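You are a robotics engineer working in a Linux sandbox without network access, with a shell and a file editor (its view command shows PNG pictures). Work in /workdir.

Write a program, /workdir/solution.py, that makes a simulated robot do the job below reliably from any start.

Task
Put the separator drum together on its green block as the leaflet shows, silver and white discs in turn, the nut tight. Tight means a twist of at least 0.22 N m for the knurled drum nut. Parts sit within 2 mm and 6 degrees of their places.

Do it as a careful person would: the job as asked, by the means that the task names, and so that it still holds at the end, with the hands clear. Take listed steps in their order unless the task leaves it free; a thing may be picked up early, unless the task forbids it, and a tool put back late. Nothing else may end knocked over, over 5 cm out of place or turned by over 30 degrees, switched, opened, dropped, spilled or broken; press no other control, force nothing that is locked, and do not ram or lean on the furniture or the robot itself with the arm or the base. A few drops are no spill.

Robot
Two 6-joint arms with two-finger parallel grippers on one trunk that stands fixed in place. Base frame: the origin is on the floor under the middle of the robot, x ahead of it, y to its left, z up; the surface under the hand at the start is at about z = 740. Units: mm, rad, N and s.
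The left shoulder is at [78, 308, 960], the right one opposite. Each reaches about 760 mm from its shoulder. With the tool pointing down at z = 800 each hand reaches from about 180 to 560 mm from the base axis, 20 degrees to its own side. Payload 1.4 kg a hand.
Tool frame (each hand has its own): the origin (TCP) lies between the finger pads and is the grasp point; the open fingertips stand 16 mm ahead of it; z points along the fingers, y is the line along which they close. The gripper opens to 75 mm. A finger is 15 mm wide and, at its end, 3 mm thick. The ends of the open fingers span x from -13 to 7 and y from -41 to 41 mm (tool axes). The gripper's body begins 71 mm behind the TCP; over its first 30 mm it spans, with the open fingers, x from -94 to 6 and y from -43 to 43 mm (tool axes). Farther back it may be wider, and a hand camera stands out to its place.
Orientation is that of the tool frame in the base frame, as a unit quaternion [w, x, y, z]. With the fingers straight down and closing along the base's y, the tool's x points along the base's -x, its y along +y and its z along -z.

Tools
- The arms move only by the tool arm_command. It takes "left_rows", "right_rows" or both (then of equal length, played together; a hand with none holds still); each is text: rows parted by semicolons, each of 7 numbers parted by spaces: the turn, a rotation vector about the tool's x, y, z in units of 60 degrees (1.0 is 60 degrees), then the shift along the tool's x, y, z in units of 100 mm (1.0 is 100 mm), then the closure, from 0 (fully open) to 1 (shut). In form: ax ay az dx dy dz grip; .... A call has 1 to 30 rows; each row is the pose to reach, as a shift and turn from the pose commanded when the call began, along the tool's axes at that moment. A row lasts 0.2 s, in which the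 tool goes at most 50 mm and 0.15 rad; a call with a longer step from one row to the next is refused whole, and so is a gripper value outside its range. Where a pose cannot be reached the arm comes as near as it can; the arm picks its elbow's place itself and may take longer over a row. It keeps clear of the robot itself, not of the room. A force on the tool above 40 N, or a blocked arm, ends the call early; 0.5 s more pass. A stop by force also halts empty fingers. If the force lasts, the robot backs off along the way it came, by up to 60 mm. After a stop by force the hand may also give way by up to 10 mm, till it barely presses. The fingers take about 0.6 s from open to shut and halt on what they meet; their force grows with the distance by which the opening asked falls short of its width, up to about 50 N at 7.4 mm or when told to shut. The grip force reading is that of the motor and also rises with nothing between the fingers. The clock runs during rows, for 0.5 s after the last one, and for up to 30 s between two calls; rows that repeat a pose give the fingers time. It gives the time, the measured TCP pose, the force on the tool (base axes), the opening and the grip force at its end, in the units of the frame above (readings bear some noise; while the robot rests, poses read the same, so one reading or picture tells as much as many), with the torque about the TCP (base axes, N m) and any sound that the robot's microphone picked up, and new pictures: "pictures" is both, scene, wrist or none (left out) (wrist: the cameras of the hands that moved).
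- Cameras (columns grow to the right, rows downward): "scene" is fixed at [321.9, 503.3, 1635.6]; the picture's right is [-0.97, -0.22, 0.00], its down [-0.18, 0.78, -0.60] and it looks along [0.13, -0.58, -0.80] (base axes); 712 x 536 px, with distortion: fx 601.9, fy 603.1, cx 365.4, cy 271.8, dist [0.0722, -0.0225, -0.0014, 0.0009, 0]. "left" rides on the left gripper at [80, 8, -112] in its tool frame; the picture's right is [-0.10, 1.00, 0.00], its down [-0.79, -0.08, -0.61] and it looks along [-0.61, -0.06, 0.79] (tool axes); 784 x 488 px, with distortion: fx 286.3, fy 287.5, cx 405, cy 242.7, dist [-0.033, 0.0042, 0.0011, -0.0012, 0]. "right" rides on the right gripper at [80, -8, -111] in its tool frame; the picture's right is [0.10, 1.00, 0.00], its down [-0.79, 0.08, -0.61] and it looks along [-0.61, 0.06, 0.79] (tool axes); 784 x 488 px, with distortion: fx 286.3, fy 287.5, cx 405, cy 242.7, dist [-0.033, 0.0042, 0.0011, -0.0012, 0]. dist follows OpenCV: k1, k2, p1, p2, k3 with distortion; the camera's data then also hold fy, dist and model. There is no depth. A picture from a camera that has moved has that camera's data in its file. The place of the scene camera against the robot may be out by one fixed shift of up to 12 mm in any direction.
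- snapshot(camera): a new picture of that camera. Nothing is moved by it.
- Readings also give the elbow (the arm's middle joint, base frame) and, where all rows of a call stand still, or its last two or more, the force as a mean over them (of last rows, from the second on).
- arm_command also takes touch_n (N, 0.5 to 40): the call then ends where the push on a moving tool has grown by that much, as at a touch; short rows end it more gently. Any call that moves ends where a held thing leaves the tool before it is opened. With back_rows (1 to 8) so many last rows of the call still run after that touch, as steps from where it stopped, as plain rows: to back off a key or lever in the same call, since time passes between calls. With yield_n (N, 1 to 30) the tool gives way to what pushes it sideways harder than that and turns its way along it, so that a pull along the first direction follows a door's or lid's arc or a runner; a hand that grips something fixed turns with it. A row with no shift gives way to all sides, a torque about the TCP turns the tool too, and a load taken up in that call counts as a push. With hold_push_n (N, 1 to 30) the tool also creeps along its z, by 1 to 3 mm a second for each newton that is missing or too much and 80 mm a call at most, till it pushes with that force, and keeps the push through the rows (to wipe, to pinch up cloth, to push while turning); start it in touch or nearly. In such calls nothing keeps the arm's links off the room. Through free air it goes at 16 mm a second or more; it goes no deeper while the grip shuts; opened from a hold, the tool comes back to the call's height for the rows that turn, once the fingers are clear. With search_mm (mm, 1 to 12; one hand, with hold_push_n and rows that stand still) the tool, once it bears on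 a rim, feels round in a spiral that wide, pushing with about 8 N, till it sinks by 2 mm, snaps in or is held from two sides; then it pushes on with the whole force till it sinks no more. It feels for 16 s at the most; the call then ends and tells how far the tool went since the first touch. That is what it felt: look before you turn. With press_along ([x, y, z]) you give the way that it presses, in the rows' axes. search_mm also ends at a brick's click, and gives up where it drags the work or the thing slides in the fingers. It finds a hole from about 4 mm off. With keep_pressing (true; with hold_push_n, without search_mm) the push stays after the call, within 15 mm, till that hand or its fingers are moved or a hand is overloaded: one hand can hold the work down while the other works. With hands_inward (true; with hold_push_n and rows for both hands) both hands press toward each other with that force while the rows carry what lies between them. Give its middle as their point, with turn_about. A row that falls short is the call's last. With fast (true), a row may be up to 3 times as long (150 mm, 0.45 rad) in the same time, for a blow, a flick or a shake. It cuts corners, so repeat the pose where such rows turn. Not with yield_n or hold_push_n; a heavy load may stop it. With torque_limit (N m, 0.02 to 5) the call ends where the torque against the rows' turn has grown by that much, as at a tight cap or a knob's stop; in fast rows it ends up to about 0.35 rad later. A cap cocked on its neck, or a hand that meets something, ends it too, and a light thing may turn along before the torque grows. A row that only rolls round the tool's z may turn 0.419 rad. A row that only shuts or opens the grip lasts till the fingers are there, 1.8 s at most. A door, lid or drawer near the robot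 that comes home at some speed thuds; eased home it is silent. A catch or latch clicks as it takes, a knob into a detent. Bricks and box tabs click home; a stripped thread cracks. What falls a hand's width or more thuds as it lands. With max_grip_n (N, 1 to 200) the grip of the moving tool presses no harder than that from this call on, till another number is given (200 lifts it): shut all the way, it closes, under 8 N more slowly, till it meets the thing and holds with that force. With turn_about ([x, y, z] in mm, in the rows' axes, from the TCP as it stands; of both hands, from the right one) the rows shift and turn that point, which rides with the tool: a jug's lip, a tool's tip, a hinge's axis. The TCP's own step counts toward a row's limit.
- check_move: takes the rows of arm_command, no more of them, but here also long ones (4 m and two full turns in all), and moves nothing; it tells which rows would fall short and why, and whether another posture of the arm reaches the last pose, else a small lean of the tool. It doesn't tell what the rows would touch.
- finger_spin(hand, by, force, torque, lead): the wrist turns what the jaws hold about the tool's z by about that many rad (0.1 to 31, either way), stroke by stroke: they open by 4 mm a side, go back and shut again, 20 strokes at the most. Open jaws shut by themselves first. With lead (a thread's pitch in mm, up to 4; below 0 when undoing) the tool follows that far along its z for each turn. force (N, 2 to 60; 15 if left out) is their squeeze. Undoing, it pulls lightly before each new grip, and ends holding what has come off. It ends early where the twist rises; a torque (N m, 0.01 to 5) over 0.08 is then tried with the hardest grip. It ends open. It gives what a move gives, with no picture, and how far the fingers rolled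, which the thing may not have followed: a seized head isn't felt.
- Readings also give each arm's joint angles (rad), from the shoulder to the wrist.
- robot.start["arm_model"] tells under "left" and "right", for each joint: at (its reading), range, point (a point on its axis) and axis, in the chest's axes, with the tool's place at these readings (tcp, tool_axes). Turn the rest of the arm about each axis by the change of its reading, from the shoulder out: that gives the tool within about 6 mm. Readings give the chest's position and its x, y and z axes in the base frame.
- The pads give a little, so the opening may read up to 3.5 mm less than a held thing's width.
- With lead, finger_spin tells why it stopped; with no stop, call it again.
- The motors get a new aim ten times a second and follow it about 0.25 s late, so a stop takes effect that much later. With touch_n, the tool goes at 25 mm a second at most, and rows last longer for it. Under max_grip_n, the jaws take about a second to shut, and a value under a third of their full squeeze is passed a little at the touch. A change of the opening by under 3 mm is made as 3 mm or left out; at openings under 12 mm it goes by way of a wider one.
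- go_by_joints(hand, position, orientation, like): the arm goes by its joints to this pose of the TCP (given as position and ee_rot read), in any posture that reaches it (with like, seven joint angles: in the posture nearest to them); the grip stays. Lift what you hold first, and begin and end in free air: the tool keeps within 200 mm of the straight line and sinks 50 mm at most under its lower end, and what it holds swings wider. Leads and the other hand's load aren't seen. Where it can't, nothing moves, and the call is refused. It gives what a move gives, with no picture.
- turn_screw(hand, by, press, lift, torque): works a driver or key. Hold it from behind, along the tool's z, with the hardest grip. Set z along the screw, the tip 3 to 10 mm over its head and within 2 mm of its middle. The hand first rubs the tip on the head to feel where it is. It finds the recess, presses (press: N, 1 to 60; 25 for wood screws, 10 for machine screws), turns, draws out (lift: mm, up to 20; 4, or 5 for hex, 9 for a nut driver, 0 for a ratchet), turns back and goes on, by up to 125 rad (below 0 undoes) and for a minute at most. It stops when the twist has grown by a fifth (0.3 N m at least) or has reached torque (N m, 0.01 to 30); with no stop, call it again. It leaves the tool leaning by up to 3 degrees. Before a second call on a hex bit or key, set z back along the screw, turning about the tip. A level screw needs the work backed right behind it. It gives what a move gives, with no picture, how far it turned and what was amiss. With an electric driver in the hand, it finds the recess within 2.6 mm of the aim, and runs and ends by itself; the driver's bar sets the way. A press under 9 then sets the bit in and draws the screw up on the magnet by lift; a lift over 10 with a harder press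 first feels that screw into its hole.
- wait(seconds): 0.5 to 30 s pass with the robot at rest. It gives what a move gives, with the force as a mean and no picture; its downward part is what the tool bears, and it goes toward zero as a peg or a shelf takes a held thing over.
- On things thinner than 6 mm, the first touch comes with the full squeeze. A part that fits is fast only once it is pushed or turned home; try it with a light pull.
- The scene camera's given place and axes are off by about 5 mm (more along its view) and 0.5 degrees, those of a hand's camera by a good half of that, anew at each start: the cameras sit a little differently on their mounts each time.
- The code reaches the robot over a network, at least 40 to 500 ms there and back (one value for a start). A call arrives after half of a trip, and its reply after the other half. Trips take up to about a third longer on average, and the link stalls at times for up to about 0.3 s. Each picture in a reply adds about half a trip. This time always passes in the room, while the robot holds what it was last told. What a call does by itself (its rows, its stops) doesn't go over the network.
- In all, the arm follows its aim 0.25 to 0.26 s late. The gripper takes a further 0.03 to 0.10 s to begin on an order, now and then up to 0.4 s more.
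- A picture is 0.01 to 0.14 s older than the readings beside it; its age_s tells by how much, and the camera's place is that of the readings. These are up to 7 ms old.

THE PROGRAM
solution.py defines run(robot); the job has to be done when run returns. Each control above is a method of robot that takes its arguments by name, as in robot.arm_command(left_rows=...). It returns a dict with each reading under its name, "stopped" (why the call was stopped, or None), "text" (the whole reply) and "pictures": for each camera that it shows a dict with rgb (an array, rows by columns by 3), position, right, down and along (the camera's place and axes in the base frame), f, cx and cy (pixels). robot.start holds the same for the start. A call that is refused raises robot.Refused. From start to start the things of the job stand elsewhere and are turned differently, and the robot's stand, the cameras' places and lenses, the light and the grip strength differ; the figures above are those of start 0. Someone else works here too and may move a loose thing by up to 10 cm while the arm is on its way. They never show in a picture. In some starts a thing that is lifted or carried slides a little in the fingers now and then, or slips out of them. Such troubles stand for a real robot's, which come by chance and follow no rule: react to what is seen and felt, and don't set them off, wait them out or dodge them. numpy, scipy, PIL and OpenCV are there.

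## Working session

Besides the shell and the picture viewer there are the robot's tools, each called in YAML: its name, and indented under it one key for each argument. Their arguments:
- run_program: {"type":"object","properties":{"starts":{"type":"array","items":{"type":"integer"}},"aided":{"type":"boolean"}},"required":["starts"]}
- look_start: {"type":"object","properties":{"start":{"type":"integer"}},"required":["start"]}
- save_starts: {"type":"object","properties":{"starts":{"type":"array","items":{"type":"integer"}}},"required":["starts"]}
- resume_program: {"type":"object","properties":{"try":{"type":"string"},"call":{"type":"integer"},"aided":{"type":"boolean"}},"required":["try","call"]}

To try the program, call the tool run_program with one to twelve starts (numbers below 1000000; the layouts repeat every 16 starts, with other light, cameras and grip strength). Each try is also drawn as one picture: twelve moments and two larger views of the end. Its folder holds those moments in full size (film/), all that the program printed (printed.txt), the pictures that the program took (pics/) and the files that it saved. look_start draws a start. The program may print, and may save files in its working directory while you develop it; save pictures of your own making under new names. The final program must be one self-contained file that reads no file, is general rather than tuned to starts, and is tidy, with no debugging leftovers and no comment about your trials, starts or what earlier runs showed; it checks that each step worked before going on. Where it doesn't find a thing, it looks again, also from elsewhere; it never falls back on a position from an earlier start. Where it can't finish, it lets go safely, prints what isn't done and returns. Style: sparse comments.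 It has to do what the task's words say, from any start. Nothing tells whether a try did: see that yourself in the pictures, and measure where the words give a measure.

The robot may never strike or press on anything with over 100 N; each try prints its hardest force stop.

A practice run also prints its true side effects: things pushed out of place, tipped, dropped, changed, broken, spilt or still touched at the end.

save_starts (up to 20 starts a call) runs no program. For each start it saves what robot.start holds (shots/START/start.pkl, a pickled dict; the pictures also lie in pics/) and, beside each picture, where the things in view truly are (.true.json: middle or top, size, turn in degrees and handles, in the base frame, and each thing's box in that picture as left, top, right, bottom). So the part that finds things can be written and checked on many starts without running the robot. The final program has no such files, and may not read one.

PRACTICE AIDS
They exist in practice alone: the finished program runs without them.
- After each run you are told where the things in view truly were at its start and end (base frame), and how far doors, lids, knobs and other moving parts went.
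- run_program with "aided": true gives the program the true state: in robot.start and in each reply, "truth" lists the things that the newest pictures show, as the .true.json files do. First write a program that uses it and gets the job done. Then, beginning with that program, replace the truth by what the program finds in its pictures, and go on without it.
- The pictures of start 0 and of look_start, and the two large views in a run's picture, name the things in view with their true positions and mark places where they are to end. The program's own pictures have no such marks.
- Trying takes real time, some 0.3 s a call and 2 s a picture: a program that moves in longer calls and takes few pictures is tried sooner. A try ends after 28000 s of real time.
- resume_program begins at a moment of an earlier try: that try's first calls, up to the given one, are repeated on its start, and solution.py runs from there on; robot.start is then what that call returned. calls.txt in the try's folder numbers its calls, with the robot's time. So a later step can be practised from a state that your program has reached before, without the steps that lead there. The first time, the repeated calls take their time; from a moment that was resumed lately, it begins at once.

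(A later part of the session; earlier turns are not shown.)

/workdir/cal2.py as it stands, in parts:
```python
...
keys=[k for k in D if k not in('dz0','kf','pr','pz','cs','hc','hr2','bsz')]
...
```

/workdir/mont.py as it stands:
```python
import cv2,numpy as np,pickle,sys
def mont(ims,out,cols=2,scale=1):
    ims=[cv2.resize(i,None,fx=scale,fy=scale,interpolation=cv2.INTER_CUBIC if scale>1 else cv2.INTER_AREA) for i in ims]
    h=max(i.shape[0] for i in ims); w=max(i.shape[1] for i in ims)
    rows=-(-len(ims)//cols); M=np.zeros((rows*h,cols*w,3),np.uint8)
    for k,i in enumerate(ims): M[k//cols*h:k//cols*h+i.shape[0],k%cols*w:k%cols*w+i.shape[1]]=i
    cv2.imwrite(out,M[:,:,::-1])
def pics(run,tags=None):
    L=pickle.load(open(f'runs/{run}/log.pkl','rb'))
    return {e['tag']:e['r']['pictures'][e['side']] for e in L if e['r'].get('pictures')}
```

```bash
cd /workdir; cat e4.py; cat cal2.py; python3 -c "
import pickle,json
print(pickle.load(open('D.pkl','rb')))
s=pickle.load(open('shots/0/start.pkl','rb'))
print(s.keys())
print(s['text'][:1500])
print(s['arm_model'])
print(json.load(open('shots/0/pics/000_scene.true.json')) if 0 else '')
"; ls shots/0 shots/0/pics
```

```text
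def run(robot):
  try:
    R=Arm(robot,'right'); L=Arm(robot,'left')
    T=lambda n:np.array(thing(robot.start,n)[0]['centre'])
    g=T('green drum block'); c=T('red dividing cone'); n=T('knurled drum nut')
    P=dict(pictures='wrist')
    L.to([250,420,960],0)
    for i,(d,z,pitch,roll) in enumerate([([-70,-60],930,0,0),([-30,-20],900,15,0),([0,0],900,25,0),([0,0],860,25,0),([0,0],820,25,0),([0,0],860,25,0),([-50,20],870,10,0),([-50,20],870,10,30),([-50,20],870,10,-30),([-50,20],870,10,0),([-20,60],880,30,0)]):
        R.to([g[0]+d[0],g[1]+d[1],z],pitch,roll,tag=f'Rg{i}',**P)
    R.to([g[0]-30,g[1],910],20)
    R.to([n[0]-30,n[1],910],20,tag='Rn0',**P)
    R.to([n[0]-80,n[1],900],0,tag='Rn1',**P)
    R.to([250,-400,960],0)
    for i,(d,z,pitch,roll) in enumerate([([-70,0],930,0,0),([-20,0],900,15,0),([0,0],830,20,0),([0,0],860,20,0),([50,-70],830,25,0),([-70,60],830,10,0),([-70,60],830,10,30)]):
        L.to([c[0]+d[0],c[1]+d[1],z],pitch,roll,tag=f'Lc{i}',**P)
    L.to([c[0]-40,c[1]-50,900],25)
    L.to([g[0],g[1],900],35,tag='Lg0',**P)
    L.to([g[0],g[1],850],35,tag='Lg1',**P)
    L.to([g[0]-60,g[1]+60,850],25,tag='Lg2',**P)
  finally: dump()
from vt import *
import vt
C=[c for c in pickle.load(open('cal1.pkl','rb')) if c['score']>0.47]
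V=[]
for c in C:
    v=View(c['e']['r']['pictures'][c['e']['side']]); mask_hand(v); v.camera=Pose(*c['cam']); v.c=c; V.append(v)
keys=[k for k in D if k not in('dz0','kf','pr','pz','cs','hc','hr2','bsz')]
obj={}
for v in V:
    v.B=[]
    for n,p in bodies(v.c['e']['r']['truth']):
        k=(v.c['run'],n,tuple(p.p)); obj.setdefault(k,[len(obj),p,p]); v.B.append(k)
nd=len(keys); N=nd+4*len(obj)+6*len(V); D0=dict(D)
for it,reach in enumerate([4,4,3,3,2,2,2,1.5,1.5]):
    S=shapes(D); Sd={k:shapes({**D,k:D[k]+.01}) for k in keys}
    dep={n:[k for k in keys if (not np.array_equal(Sd[k][n].section,S[n].section) if n!='block' else Sd[k][n].rims!=S[n].rims)] for n in S}
    H=np.zeros((N,N)); g=np.zeros(N); stats={}
    for vi,v in enumerate(V):
        items=[(S[k[1]],obj[k][1]) for k in v.B]
        pegs=[(S['peg'],obj[k][1]) for k in v.B if k[1] in('disc','cone')]
        for i,k in enumerate(v.B):
            sh,po=items[i]
            if np.linalg.norm(po.p-v.camera.p)>330: continue
            P,uv,n=v.outline(sh,po,items[:i]+items[i+1:]+pegs); seen=v.seen
            if len(P)<20: continue
            lab=np.repeat(np.arange(len(sh.counts)),sh.counts)[seen]
            d,s=v.edge_near(uv,n,reach); w=s/(1+(d/(reach/3))**2); cols=[];idx=[]
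            f=lambda u:np.sum((u-uv)*n,1)
            for kk in dep[k[1]]:
                Q=Sd[kk][k[1]].edges(po.into(v.camera.p))[0]
                if len(Q)==len(seen): cols.append(f(v.project(po.out(Q[seen])))/.01); idx.append(keys.index(kk))
            for j,a in enumerate((0,1,2,5)):
                e=.001 if a==5 else .1; cols.append(f(v.project(po.nudged(np.eye(6)[a]*e).out(po.into(P))))/e*(a<5 or k[1]=='block')); idx.append(nd+4*obj[k][0]+j)
            for a,e in enumerate([.1]*3+[.001]*3):
                cols.append(f(v.pixels(v.camera.nudged(np.eye(6)[a]*e).into(P)))/e); idx.append(nd+4*len(obj)+6*vi+a)
            J=np.stack(cols,1); H[np.ix_(idx,idx)]+=J.T@(J*w[:,None]); g[idx]+=J.T@(w*d)
            for l in np.unique(lab): stats.setdefault((k[1],min(l,4)),[]).append(np.c_[d,s][lab==l])
    for i,k in enumerate(keys): H[i,i]+=3; g[i]+=3*(D0[k]-D[k])
    for k,(i,p,p0) in obj.items():
        e=p0.minus(p)[[0,1,2,5]]
        for j,w in enumerate((30,30,3000 if k[1]!='ring' else 30,3e4)): H[nd+4*i+j,nd+4*i+j]+=w; g[nd+4*i+j]+=w*e[j]
    x=np.linalg.solve(H+np.eye(N)*1e-3,g)*1.3
    for i,k in enumerate(keys): D[k]+=x[i]
    for k,o in obj.items(): a=x[nd+4*o[0]:][:4]; o[1]=o[1].nudged(np.array([a[0],a[1],a[2],0,0,a[3]]))
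    for vi,v in enumerate(V): v.camera=v.camera.nudged(x[nd+4*len(obj)+6*vi:][:6])
print({k:round(float(D[k]),1) for k in keys})
for k in sorted(stats):
    a=np.vstack(stats[k]); print(k[0],k[1],len(a),'str %.2f in %.2f'%(a[:,1].mean(),np.mean((np.abs(a[:,0])<.6)&(a[:,1]>.2))),end=' | ')
for v in V: v.c['cam']=(v.camera.R,v.camera.p)
pickle.dump(C,open('cal2.pkl','wb')); pickle.dump(D,open('D.pkl','wb'))
{'dr': np.float64(24.006417538108938), 'dz0': 1.2, 'dr1': np.float64(14.125117315862612), 'dz1': np.float64(12.300321555043396), 'dh': np.float64(9.815921851652083), 'cn': np.float64(12.51107750992277), 'cz': np.float64(21.648052451749876), 'ch': np.float64(9.732455386853394), 'cs': 12, 'hr': np.float64(22.7221531566188), 'hs': np.float64(12.0), 'hsz': np.float64(11.000003073982944), 'ht': np.float64(8.978933759362725), 'hc': 48, 'hr2': 7.8, 'hz': np.float64(50.01022594591519), 'hh': np.float64(6.26593811588825), 'bf': np.float64(7.925507639732731), 'br': np.float64(32.03054610084407), 'bz': np.float64(14.18701605854131), 'bb': np.float64(24.994018585034528), 'bbz': np.float64(16.206070281062775), 'bs': np.float64(6.381001090480253), 'bsz': 20, 'bt': np.float64(4.899512285008854), 'bH': np.float64(88.88731389580227), 'vr': np.float64(29.627622934297698), 'vz': np.float64(35.55467400535705), 'vn': np.float64(16.202536526279737), 'vz2': np.float64(49.01208603914661), 'vH': np.float64(58.43390829845221), 'vh': np.float64(6.861523373019254), 'nr': np.float64(16.37137152483127), 'nH': np.float64(13.171141316373182), 'nh': np.float64(5.853324652102351), 'ka': np.float64(59.33083907298255), 'kb': np.float64(49.40474685258259), 'kz': np.float64(14.233234696941317), 'kc': np.float64(33.96637824008598), 'kd': np.float64(33.76161515921287), 'kH': np.float64(23.46390742898587), 'ks':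 np.float64(15.74802340139694), 'kf': 16, 'pr': 6, 'pz': 18, 'rr': np.float64(27.49120770737025), 'rt': np.float64(2.440583625944853)}
dict_keys(['stopped', 'text', 't', 'left_position', 'left_ee_rot', 'left_force', 'left_moment', 'left_opening', 'left_grasp_force', 'left_joint angles', 'left_elbow', 'right_position', 'right_ee_rot', 'right_force', 'right_moment', 'right_opening', 'right_grasp_force', 'right_joint angles', 'right_elbow', 'chest position', 'chest axes', 'pictures', 'arm_model'])
t: 0.0
left_position: [286.8, 422.5, 958.0]
left_ee_rot: [-0.009, -0.008, 1.0, 0.0]
left_force: [-0.4, 0.9, -0.2]
left_moment: [0.01, -0.01, 0.06]
left_opening: 75.0
left_grasp_force: 0.0
left_joint angles: [-0.422, 0.115, 0.0, 1.794, 1.248, 1.578, -0.407]
left_elbow: [106.1, 321.0, 1222.0]
right_position: [312.6, -240.2, 960.3]
right_ee_rot: [-0.001, -0.004, 1.0, 0.006]
right_force: [0.5, 0.1, -0.4]
right_moment: [0.01, -0.02, 0.01]
right_opening: 75.0
right_grasp_force: 0.0
right_joint angles: [0.194, 0.119, 0.0, 1.778, 1.243, 1.559, 0.185]
right_elbow: [110.2, -290.1, 1222.0]
chest position: [-0.1, 0.0, 960.2]
chest axes: [[1.0, -0.0002, 0.0], [0.0002, 1.0, 0.0], [0.0, 0.0, 1.0]]
{'left': {'at': [-0.42272, 0.11519, 0.0, 1.79367, 1.24861, 1.5783, -0.40719], 'range': [[-2.58309, 3.01942], [-1.53589, 2.05949], [0.0, 0.0], [0.03491, 3.05433], [-1.53589, 1.53589], [0.03491, 3.10669], [-2.05949, 2.05949]], 'point': [[60.0, 300.0, -40.9], [78.3, 308.2, 0.0], [78.3, 308.2, 0.0], [105.9, 320.6, 262.3], [334.9, 423.6, 237.6], [369.8, 439.3, 163.0], [333.2, 423.1, 128.3]], 'axis': [[0.0, 0.0, -1.0], [-0.4102, 0.912, 0.0], [0.0, 0.0, 0.0], [-0.4102, 0.912, 0.0], [-0.4102, 0.912, 0.0], [0.9119, 0.4101, -0.0158], [0.0175, -0.0004, 0.9998]], 'slides': [False, False, False, False, False, False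, False], 'tcp': [286.9, 422.5, -1.9], 'tool_axes': [[-0.9997, -0.0154, 0.0175], [-0.0154, 0.9999, 0.0007], [-0.0175, 0.0004, -0.9998]]}, 'right': {'at': [0.19408, 0.11798, 0.0, 1.77936, 1.24337, 1.5591, 0.18588], 'range': [[-2.58309, 3.01942], [-1.53589, 2.05949], [0.0, 0.0], [0.03491, 3.05433], [-1.53589, 1.53589], [0.03491, 3.10669], [-2.05949, 2.05949]], 'point': [[60.0, -300.0, -40.9], [79.6, -296.1, 0.0], [79.6, -296.1, 0.0], [110.1, -290.1, 262.2], [356.7, -241.6, 240.4], [395.5, -234.0, 166.5], [356.7, -241.2, 131.1]], 'axis': [[0.0, 0.0, 1.0], [-0.1929, 0.9812, 0.0], [0.0, 0.0, 0.0], [-0.1929, 0.9812, 0.0], [-0.1929, 0.9812, 0.0], [-0.9812, -0.1929, -0.0009], [-0.0013, 0.0116, -0.9999]], 'slides': [False, False, False, False, False, False, False], 'tcp': [312.5, -240.1, 0.2], 'tool_axes': [[-1.0, -0.0083, 0.0012], [-0.0083, 0.9999, 0.0116], [-0.0013, 0.0116, -0.9999]]}}

shots/0:
pics
start.pkl

shots/0/pics:
000_left.json
000_left.png
000_left.true.json
000_right.json
000_right.png
000_right.true.json
000_scene.json
000_scene.png
000_scene.true.json
```

```bash
cd /workdir; python3 -c "
from mont import *
P=pics('005_start0'); print(P.keys())
mont([P[k]['rgb'] for k in ('Rg2','Rg4','Rn0','Lc2')],'v/a.png')
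P=pics('003_start0'); print(P.keys())
mont([P[k]['rgb'] for k in list(P)[:6]],'v/b.png')
"
```

```text
dict_keys(['Rg0', 'Rg1', 'Rg2', 'Rg3', 'Rg4', 'Rg5', 'Rg6', 'Rg7', 'Rg8', 'Rg9', 'Rg10', 'Rn0', 'Rn1', 'Lc0', 'Lc1', 'Lc2', 'Lc3', 'Lc4', 'Lc5', 'Lc6', 'Lg0', 'Lg1', 'Lg2'])
dict_keys(['bot900', 'bot880', 'bot825', 'bot800', 'grip', 'lift', 'show', 'Lsee', 'Lsee2', 'Lsee3', 'Lsee4', '', 'touch', 'open'])
```

View /workdir/v/a.png

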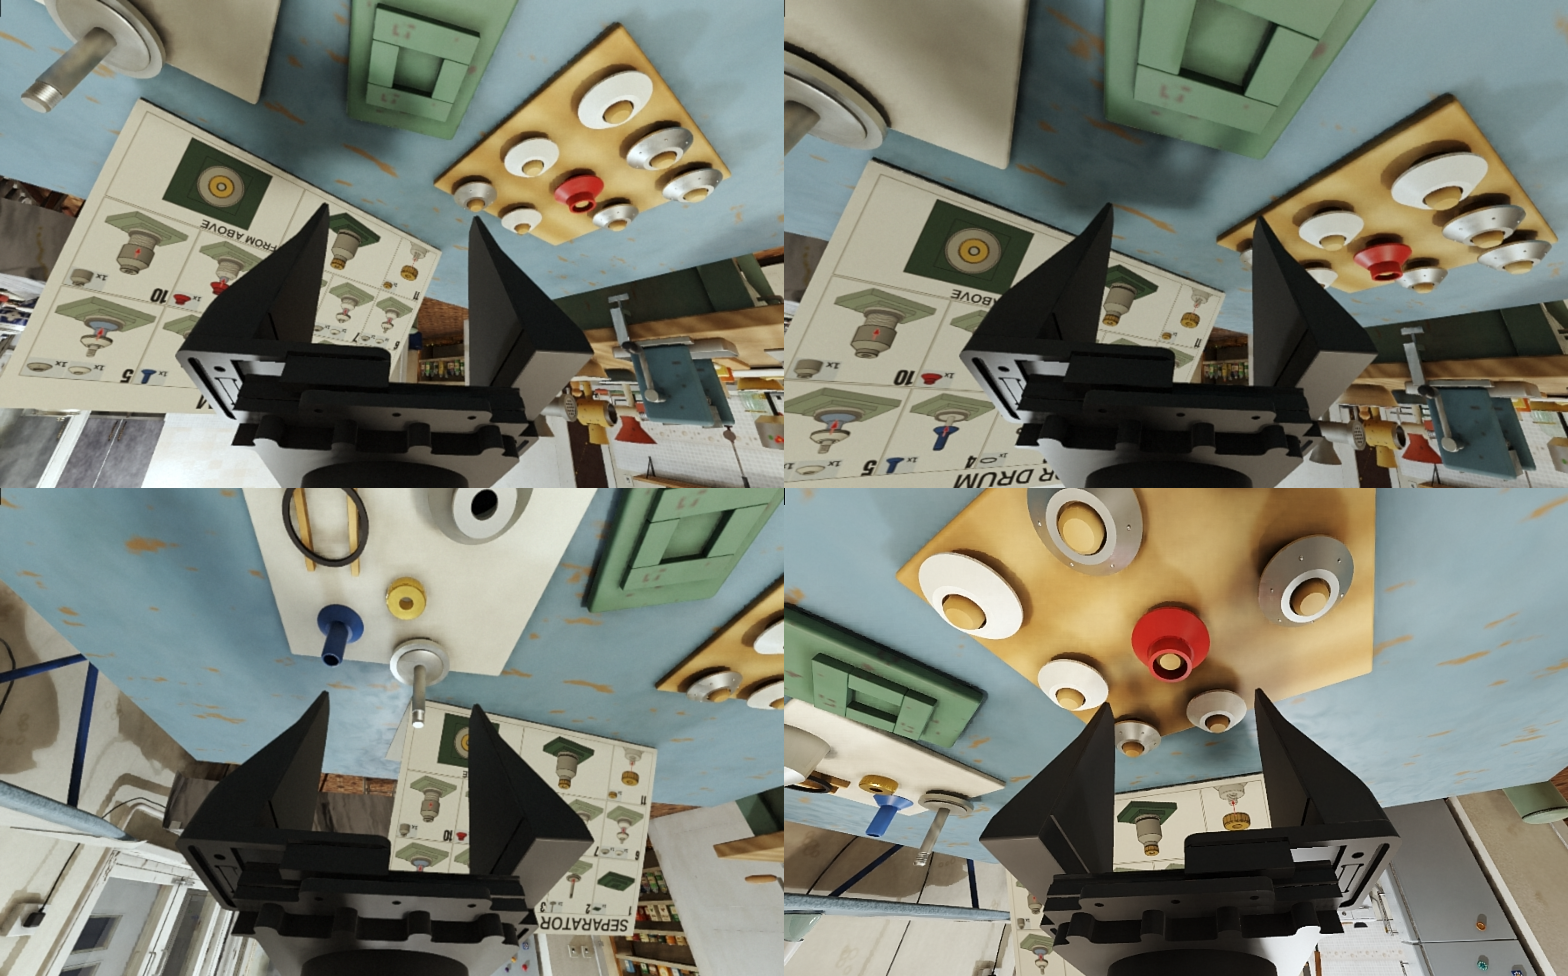

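View /workdir/v/b.png

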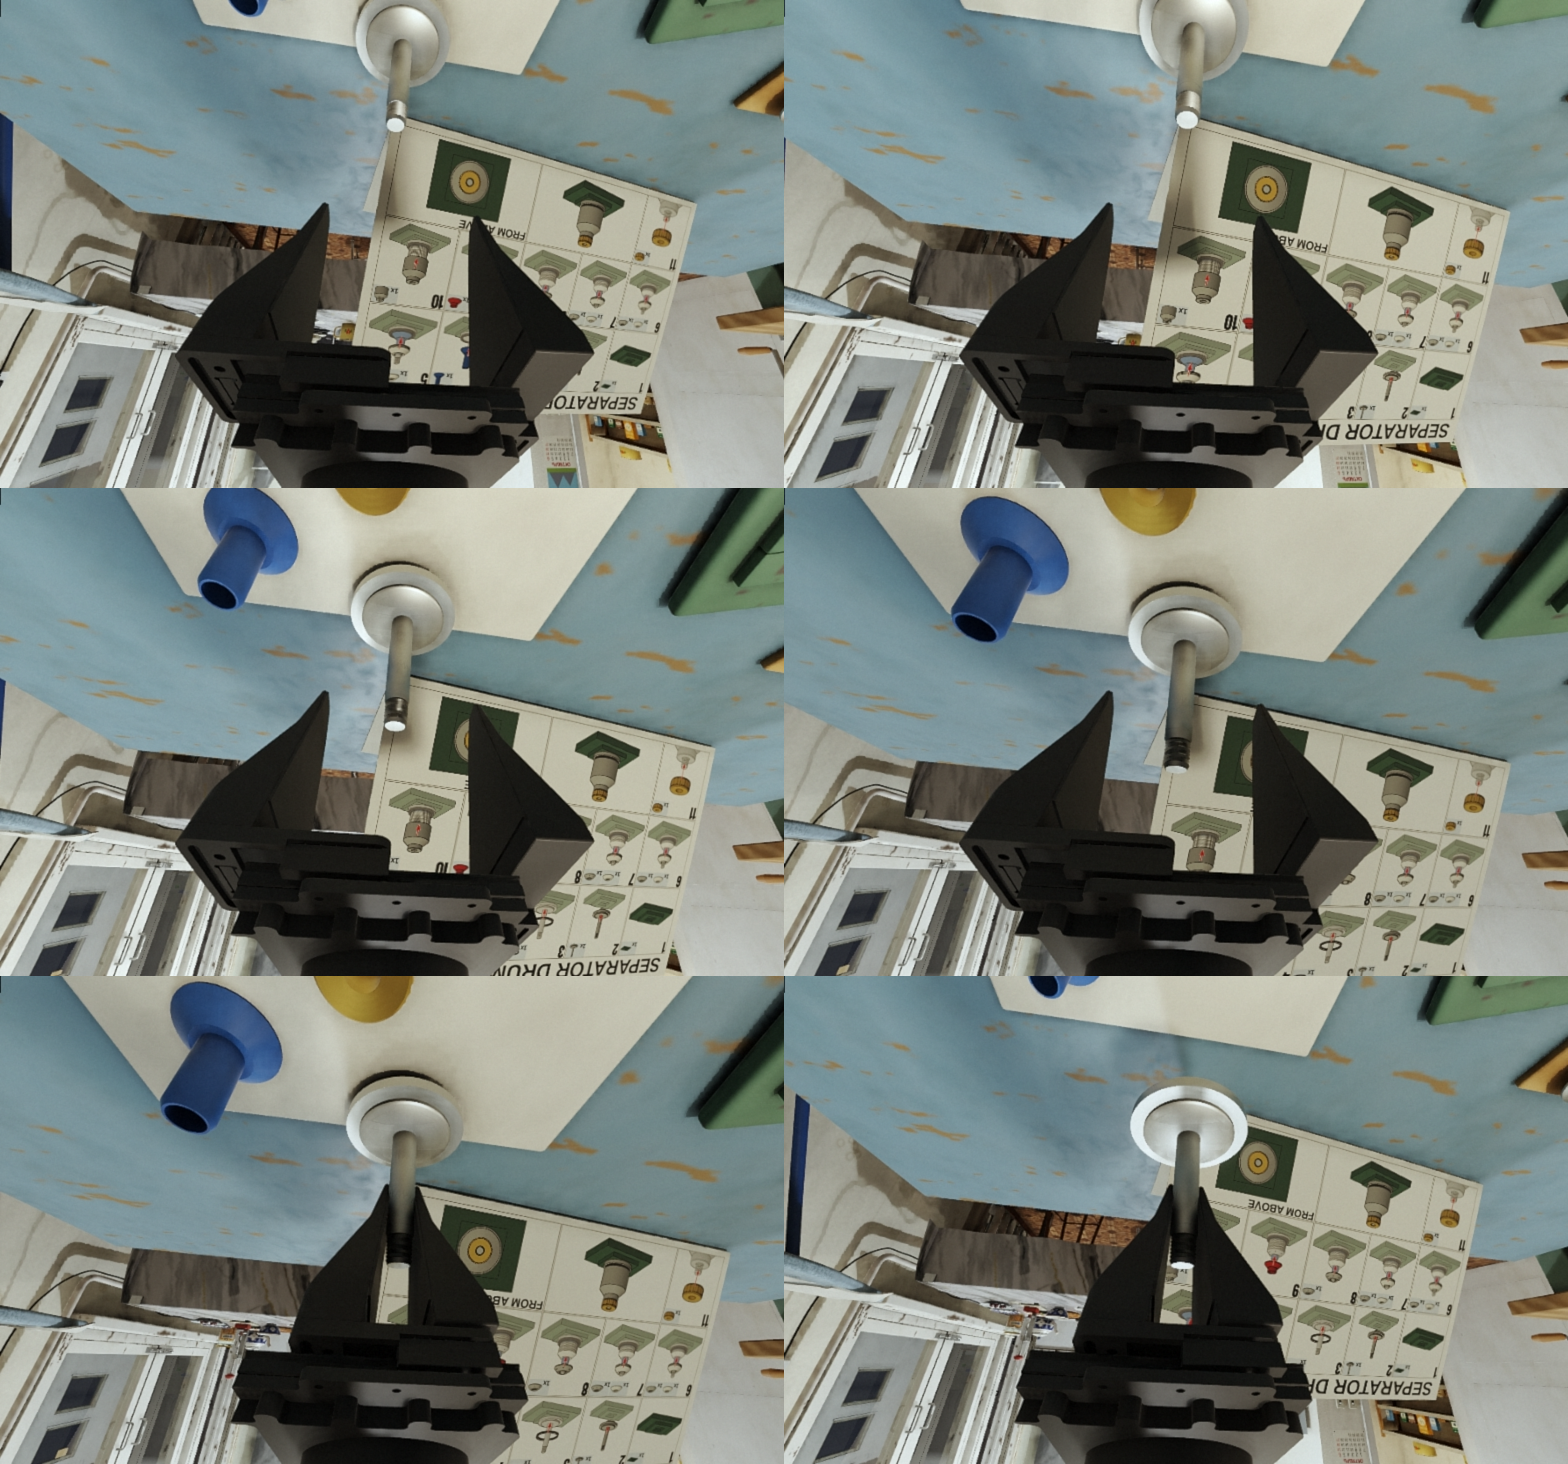

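```bash
cd /workdir; df -h . | tail -1; python3 -c "
from mont import *
import json
S=[pickle.load(open(f'shots/{s}/start.pkl','rb')) for s in range(16)]
mont([s['pictures']['right']['rgb'][:300,130:730] for s in S],'v/a.png',cols=4,scale=0.66)
L=pickle.load(open('runs/003_start0/log.pkl','rb'))
P=pics('003_start0')
mont([P[k]['rgb'][:350] for k in ('Lsee','Lsee2','Lsee3','Lsee4')],'v/b.png')
for s in (0,5,11):
  t=json.load(open(f'shots/{s}/pics/000_scene.true.json'))
  t=t if isinstance(t,list) else t.get('things',t)
  print(S[s]['chest position'],[(x['name'][:9],x['foot_top_z']) for x in t])
print(t[0])
"
```

```text
/dev/vda        252G  1.8G   80G   3% /Traceback (most recent call last):
  File "<string>", line 12, in <module>
    print(S[s]['chest position'],[(x['name'][:9],x['foot_top_z']) for x in t])
                                                 ~^^^^^^^^^^^^^^
KeyError: 'foot_top_z'
```

View /workdir/v/a.png

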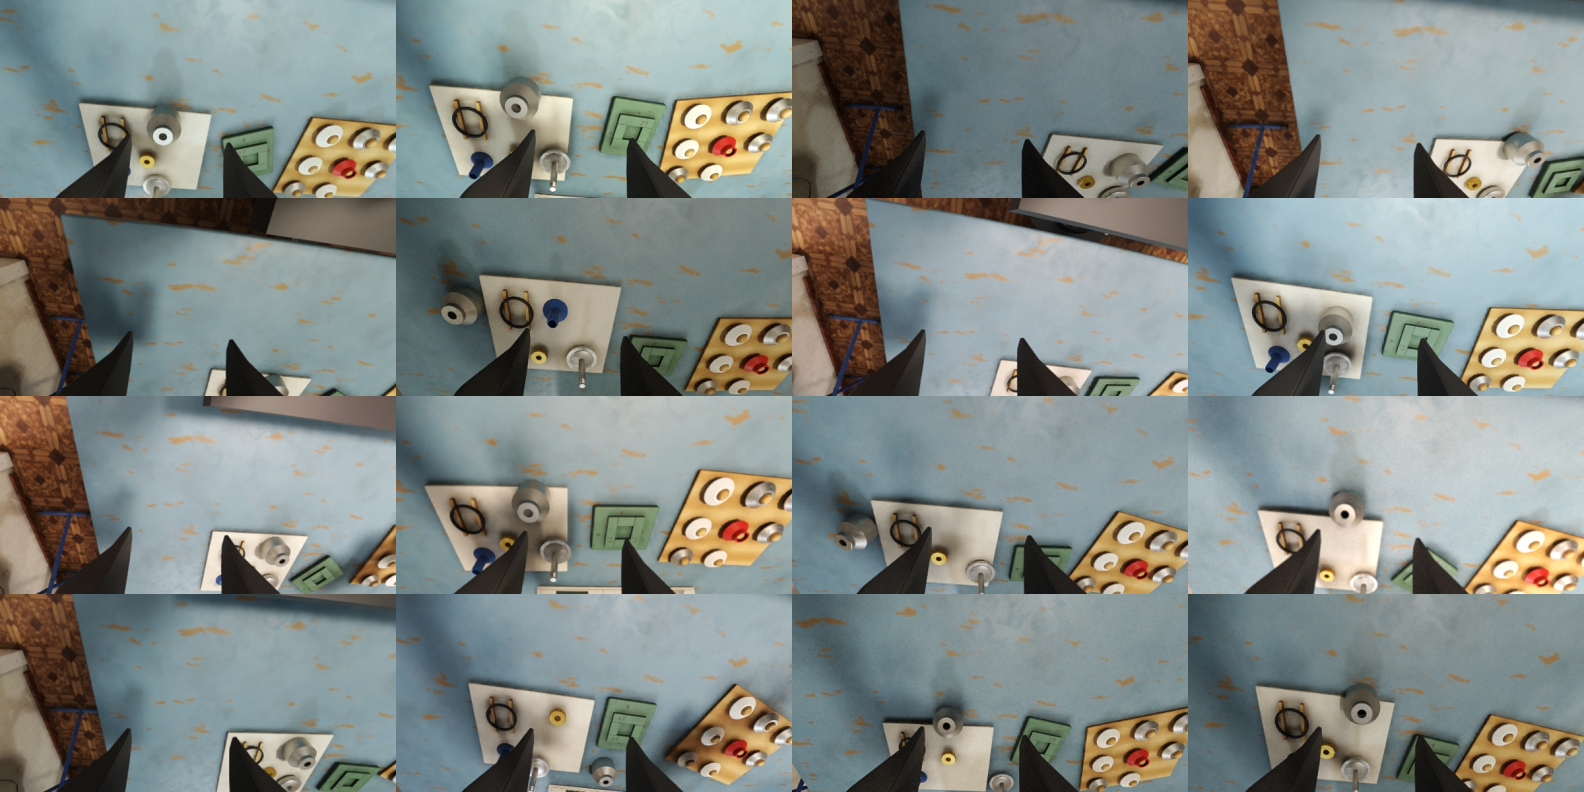

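View /workdir/v/b.png

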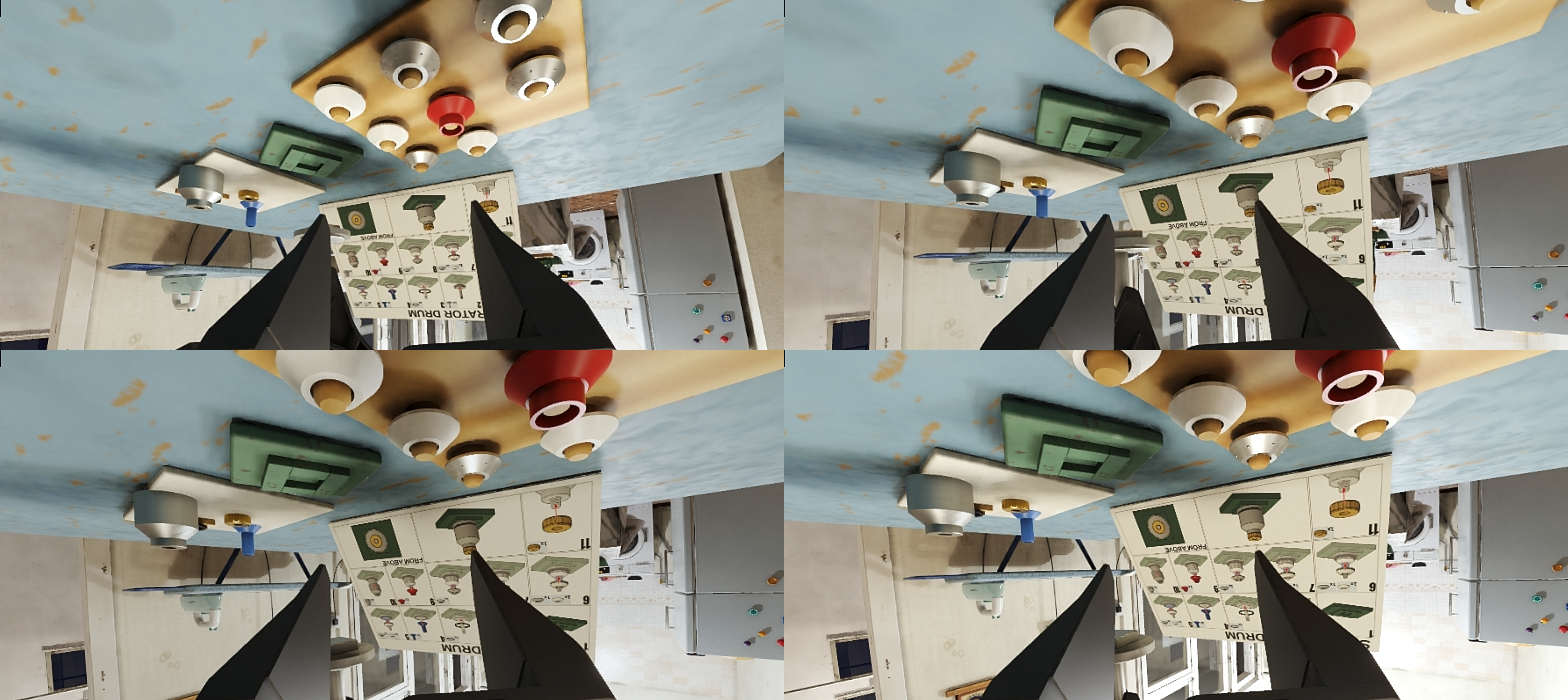

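```bash
cd /workdir; python3 -c "
from mont import *
import json
S=[pickle.load(open(f'shots/{s}/start.pkl','rb')) for s in range(16)]
P=pics('003_start0'); Q=pics('005_start0')
mont([P['Lsee3']['rgb'][250:350,290:440],P['Lsee4']['rgb'][250:350,290:440],Q['Rg4']['rgb'][380:480,0:150][::-1,::-1],P['Lsee4']['rgb'][50:150,200:350][::-1,::-1],P['Lsee4']['rgb'][30:130,350:500][::-1,::-1],P['Lsee4']['rgb'][120:220,110:260][::-1,::-1]],'v/b.png',cols=3,scale=3.5)
for s in (0,5,11):
  t=json.load(open(f'shots/{s}/pics/000_scene.true.json'))
  t=t if isinstance(t,list) else t.get('things',t)
  print(S[s]['chest position'],[(x['name'][:9],x.get('foot_top_z')) for x in t])
print(t[0])
print(np.array([np.r_[s['right_position'],s['left_position']] for s in S]).round())
"
```

```text
[-0.1, 0.0, 960.2] [('green dru', [740.0, 764.0]), ('drum bott', [750.0, 839.0]), ('rubber se', [759.0, 763.0]), ('disc hold', [750.0, 800.0]), ('silver di', [762.0, 774.0]), ('white dis', [762.0, 774.0]), ('silver di', [762.0, 774.0]), ('white dis', [762.0, 774.0]), ('silver di', [762.0, 774.0]), ('white dis', [762.0, 774.0]), ('silver di', [762.0, 774.0]), ('red divid', [762.0, 784.0]), ('drum cove', [750.0, 808.0]), ('knurled d', [750.0, 763.0]), ('white dry', [740.0, 759.0]), ('noodle ma', None)]
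[0.1, 0.0, 960.1] [('green dru', [740.0, 764.0]), ('drum bott', [750.0, 839.0]), ('rubber se', [759.0, 763.0]), ('disc hold', [750.0, 800.0]), ('silver di', [762.0, 774.0]), ('white dis', [762.0, 774.0]), ('silver di', [762.0, 774.0]), ('white dis', [762.0, 774.0]), ('silver di', [762.0, 774.0]), ('white dis', [762.0, 774.0]), ('silver di', [762.0, 774.0]), ('red divid', [762.0, 784.0]), ('drum cove', [740.0, 798.0]), ('knurled d', [750.0, 763.0]), ('white dry', [740.0, 759.0]), ('peg board', [740.0, 780.0])]
[0.2, 0.1, 959.9] [('green dru', [740.0, 764.0]), ('drum bott', [750.0, 839.0]), ('rubber se', [759.0, 763.0]), ('disc hold', [750.0, 800.0]), ('silver di', [762.0, 774.0]), ('white dis', [762.0, 774.0]), ('silver di', [762.0, 774.0]), ('white dis', [762.0, 774.0]), ('silver di', [762.0, 774.0]), ('white dis', [762.0, 774.0]), ('silver di', [762.0, 774.0]), ('red divid', [762.0, 784.0]), ('drum cove', [739.0, 809.0]), ('knurled d', [750.0, 763.0]), ('white dry', [740.0, 759.0]), ('noodle ma', None)]
{'name': 'green drum block', 'centre': [511.0, -120.0, 752.0], 'size': [120.0, 100.0, 24.0], 'yaw': 149.0, 'tilt': 0, 'foot_top_z': [740.0, 764.0], 'box': [311, 214, 370, 268]}
[[ 313. -240.  960.  287.  422.  958.]
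 [ 349. -182.  961.  287.  424.  958.]
 [ 287. -423.  957.  282.  569.  960.]
 [ 285. -429.  958.  344.  197.  961.]
 [ 237. -494.  958.  282.  428.  994.]
 [ 365. -211.  960.  277.  443.  957.]
 [ 258. -473.  988.  267.  452.  956.]
 [ 350. -185.  959.  285.  430.  957.]
 [ 252. -473. 1006.  307.  130.  999.]
 [ 352. -176.  960.  284.  430.  957.]
 [ 321.  -84.  960.  247.  475.  994.]
 [ 301. -254.  960.  296.  412. 1012.]
 [ 260. -468.  996.  267.  456. 1001.]
 [ 325. -224.  992.  320.   86.  962.]
 [ 321. -228. 1001.  282.  429.  960.]
 [ 349. -183.  960.  272.  445.  957.]]
```

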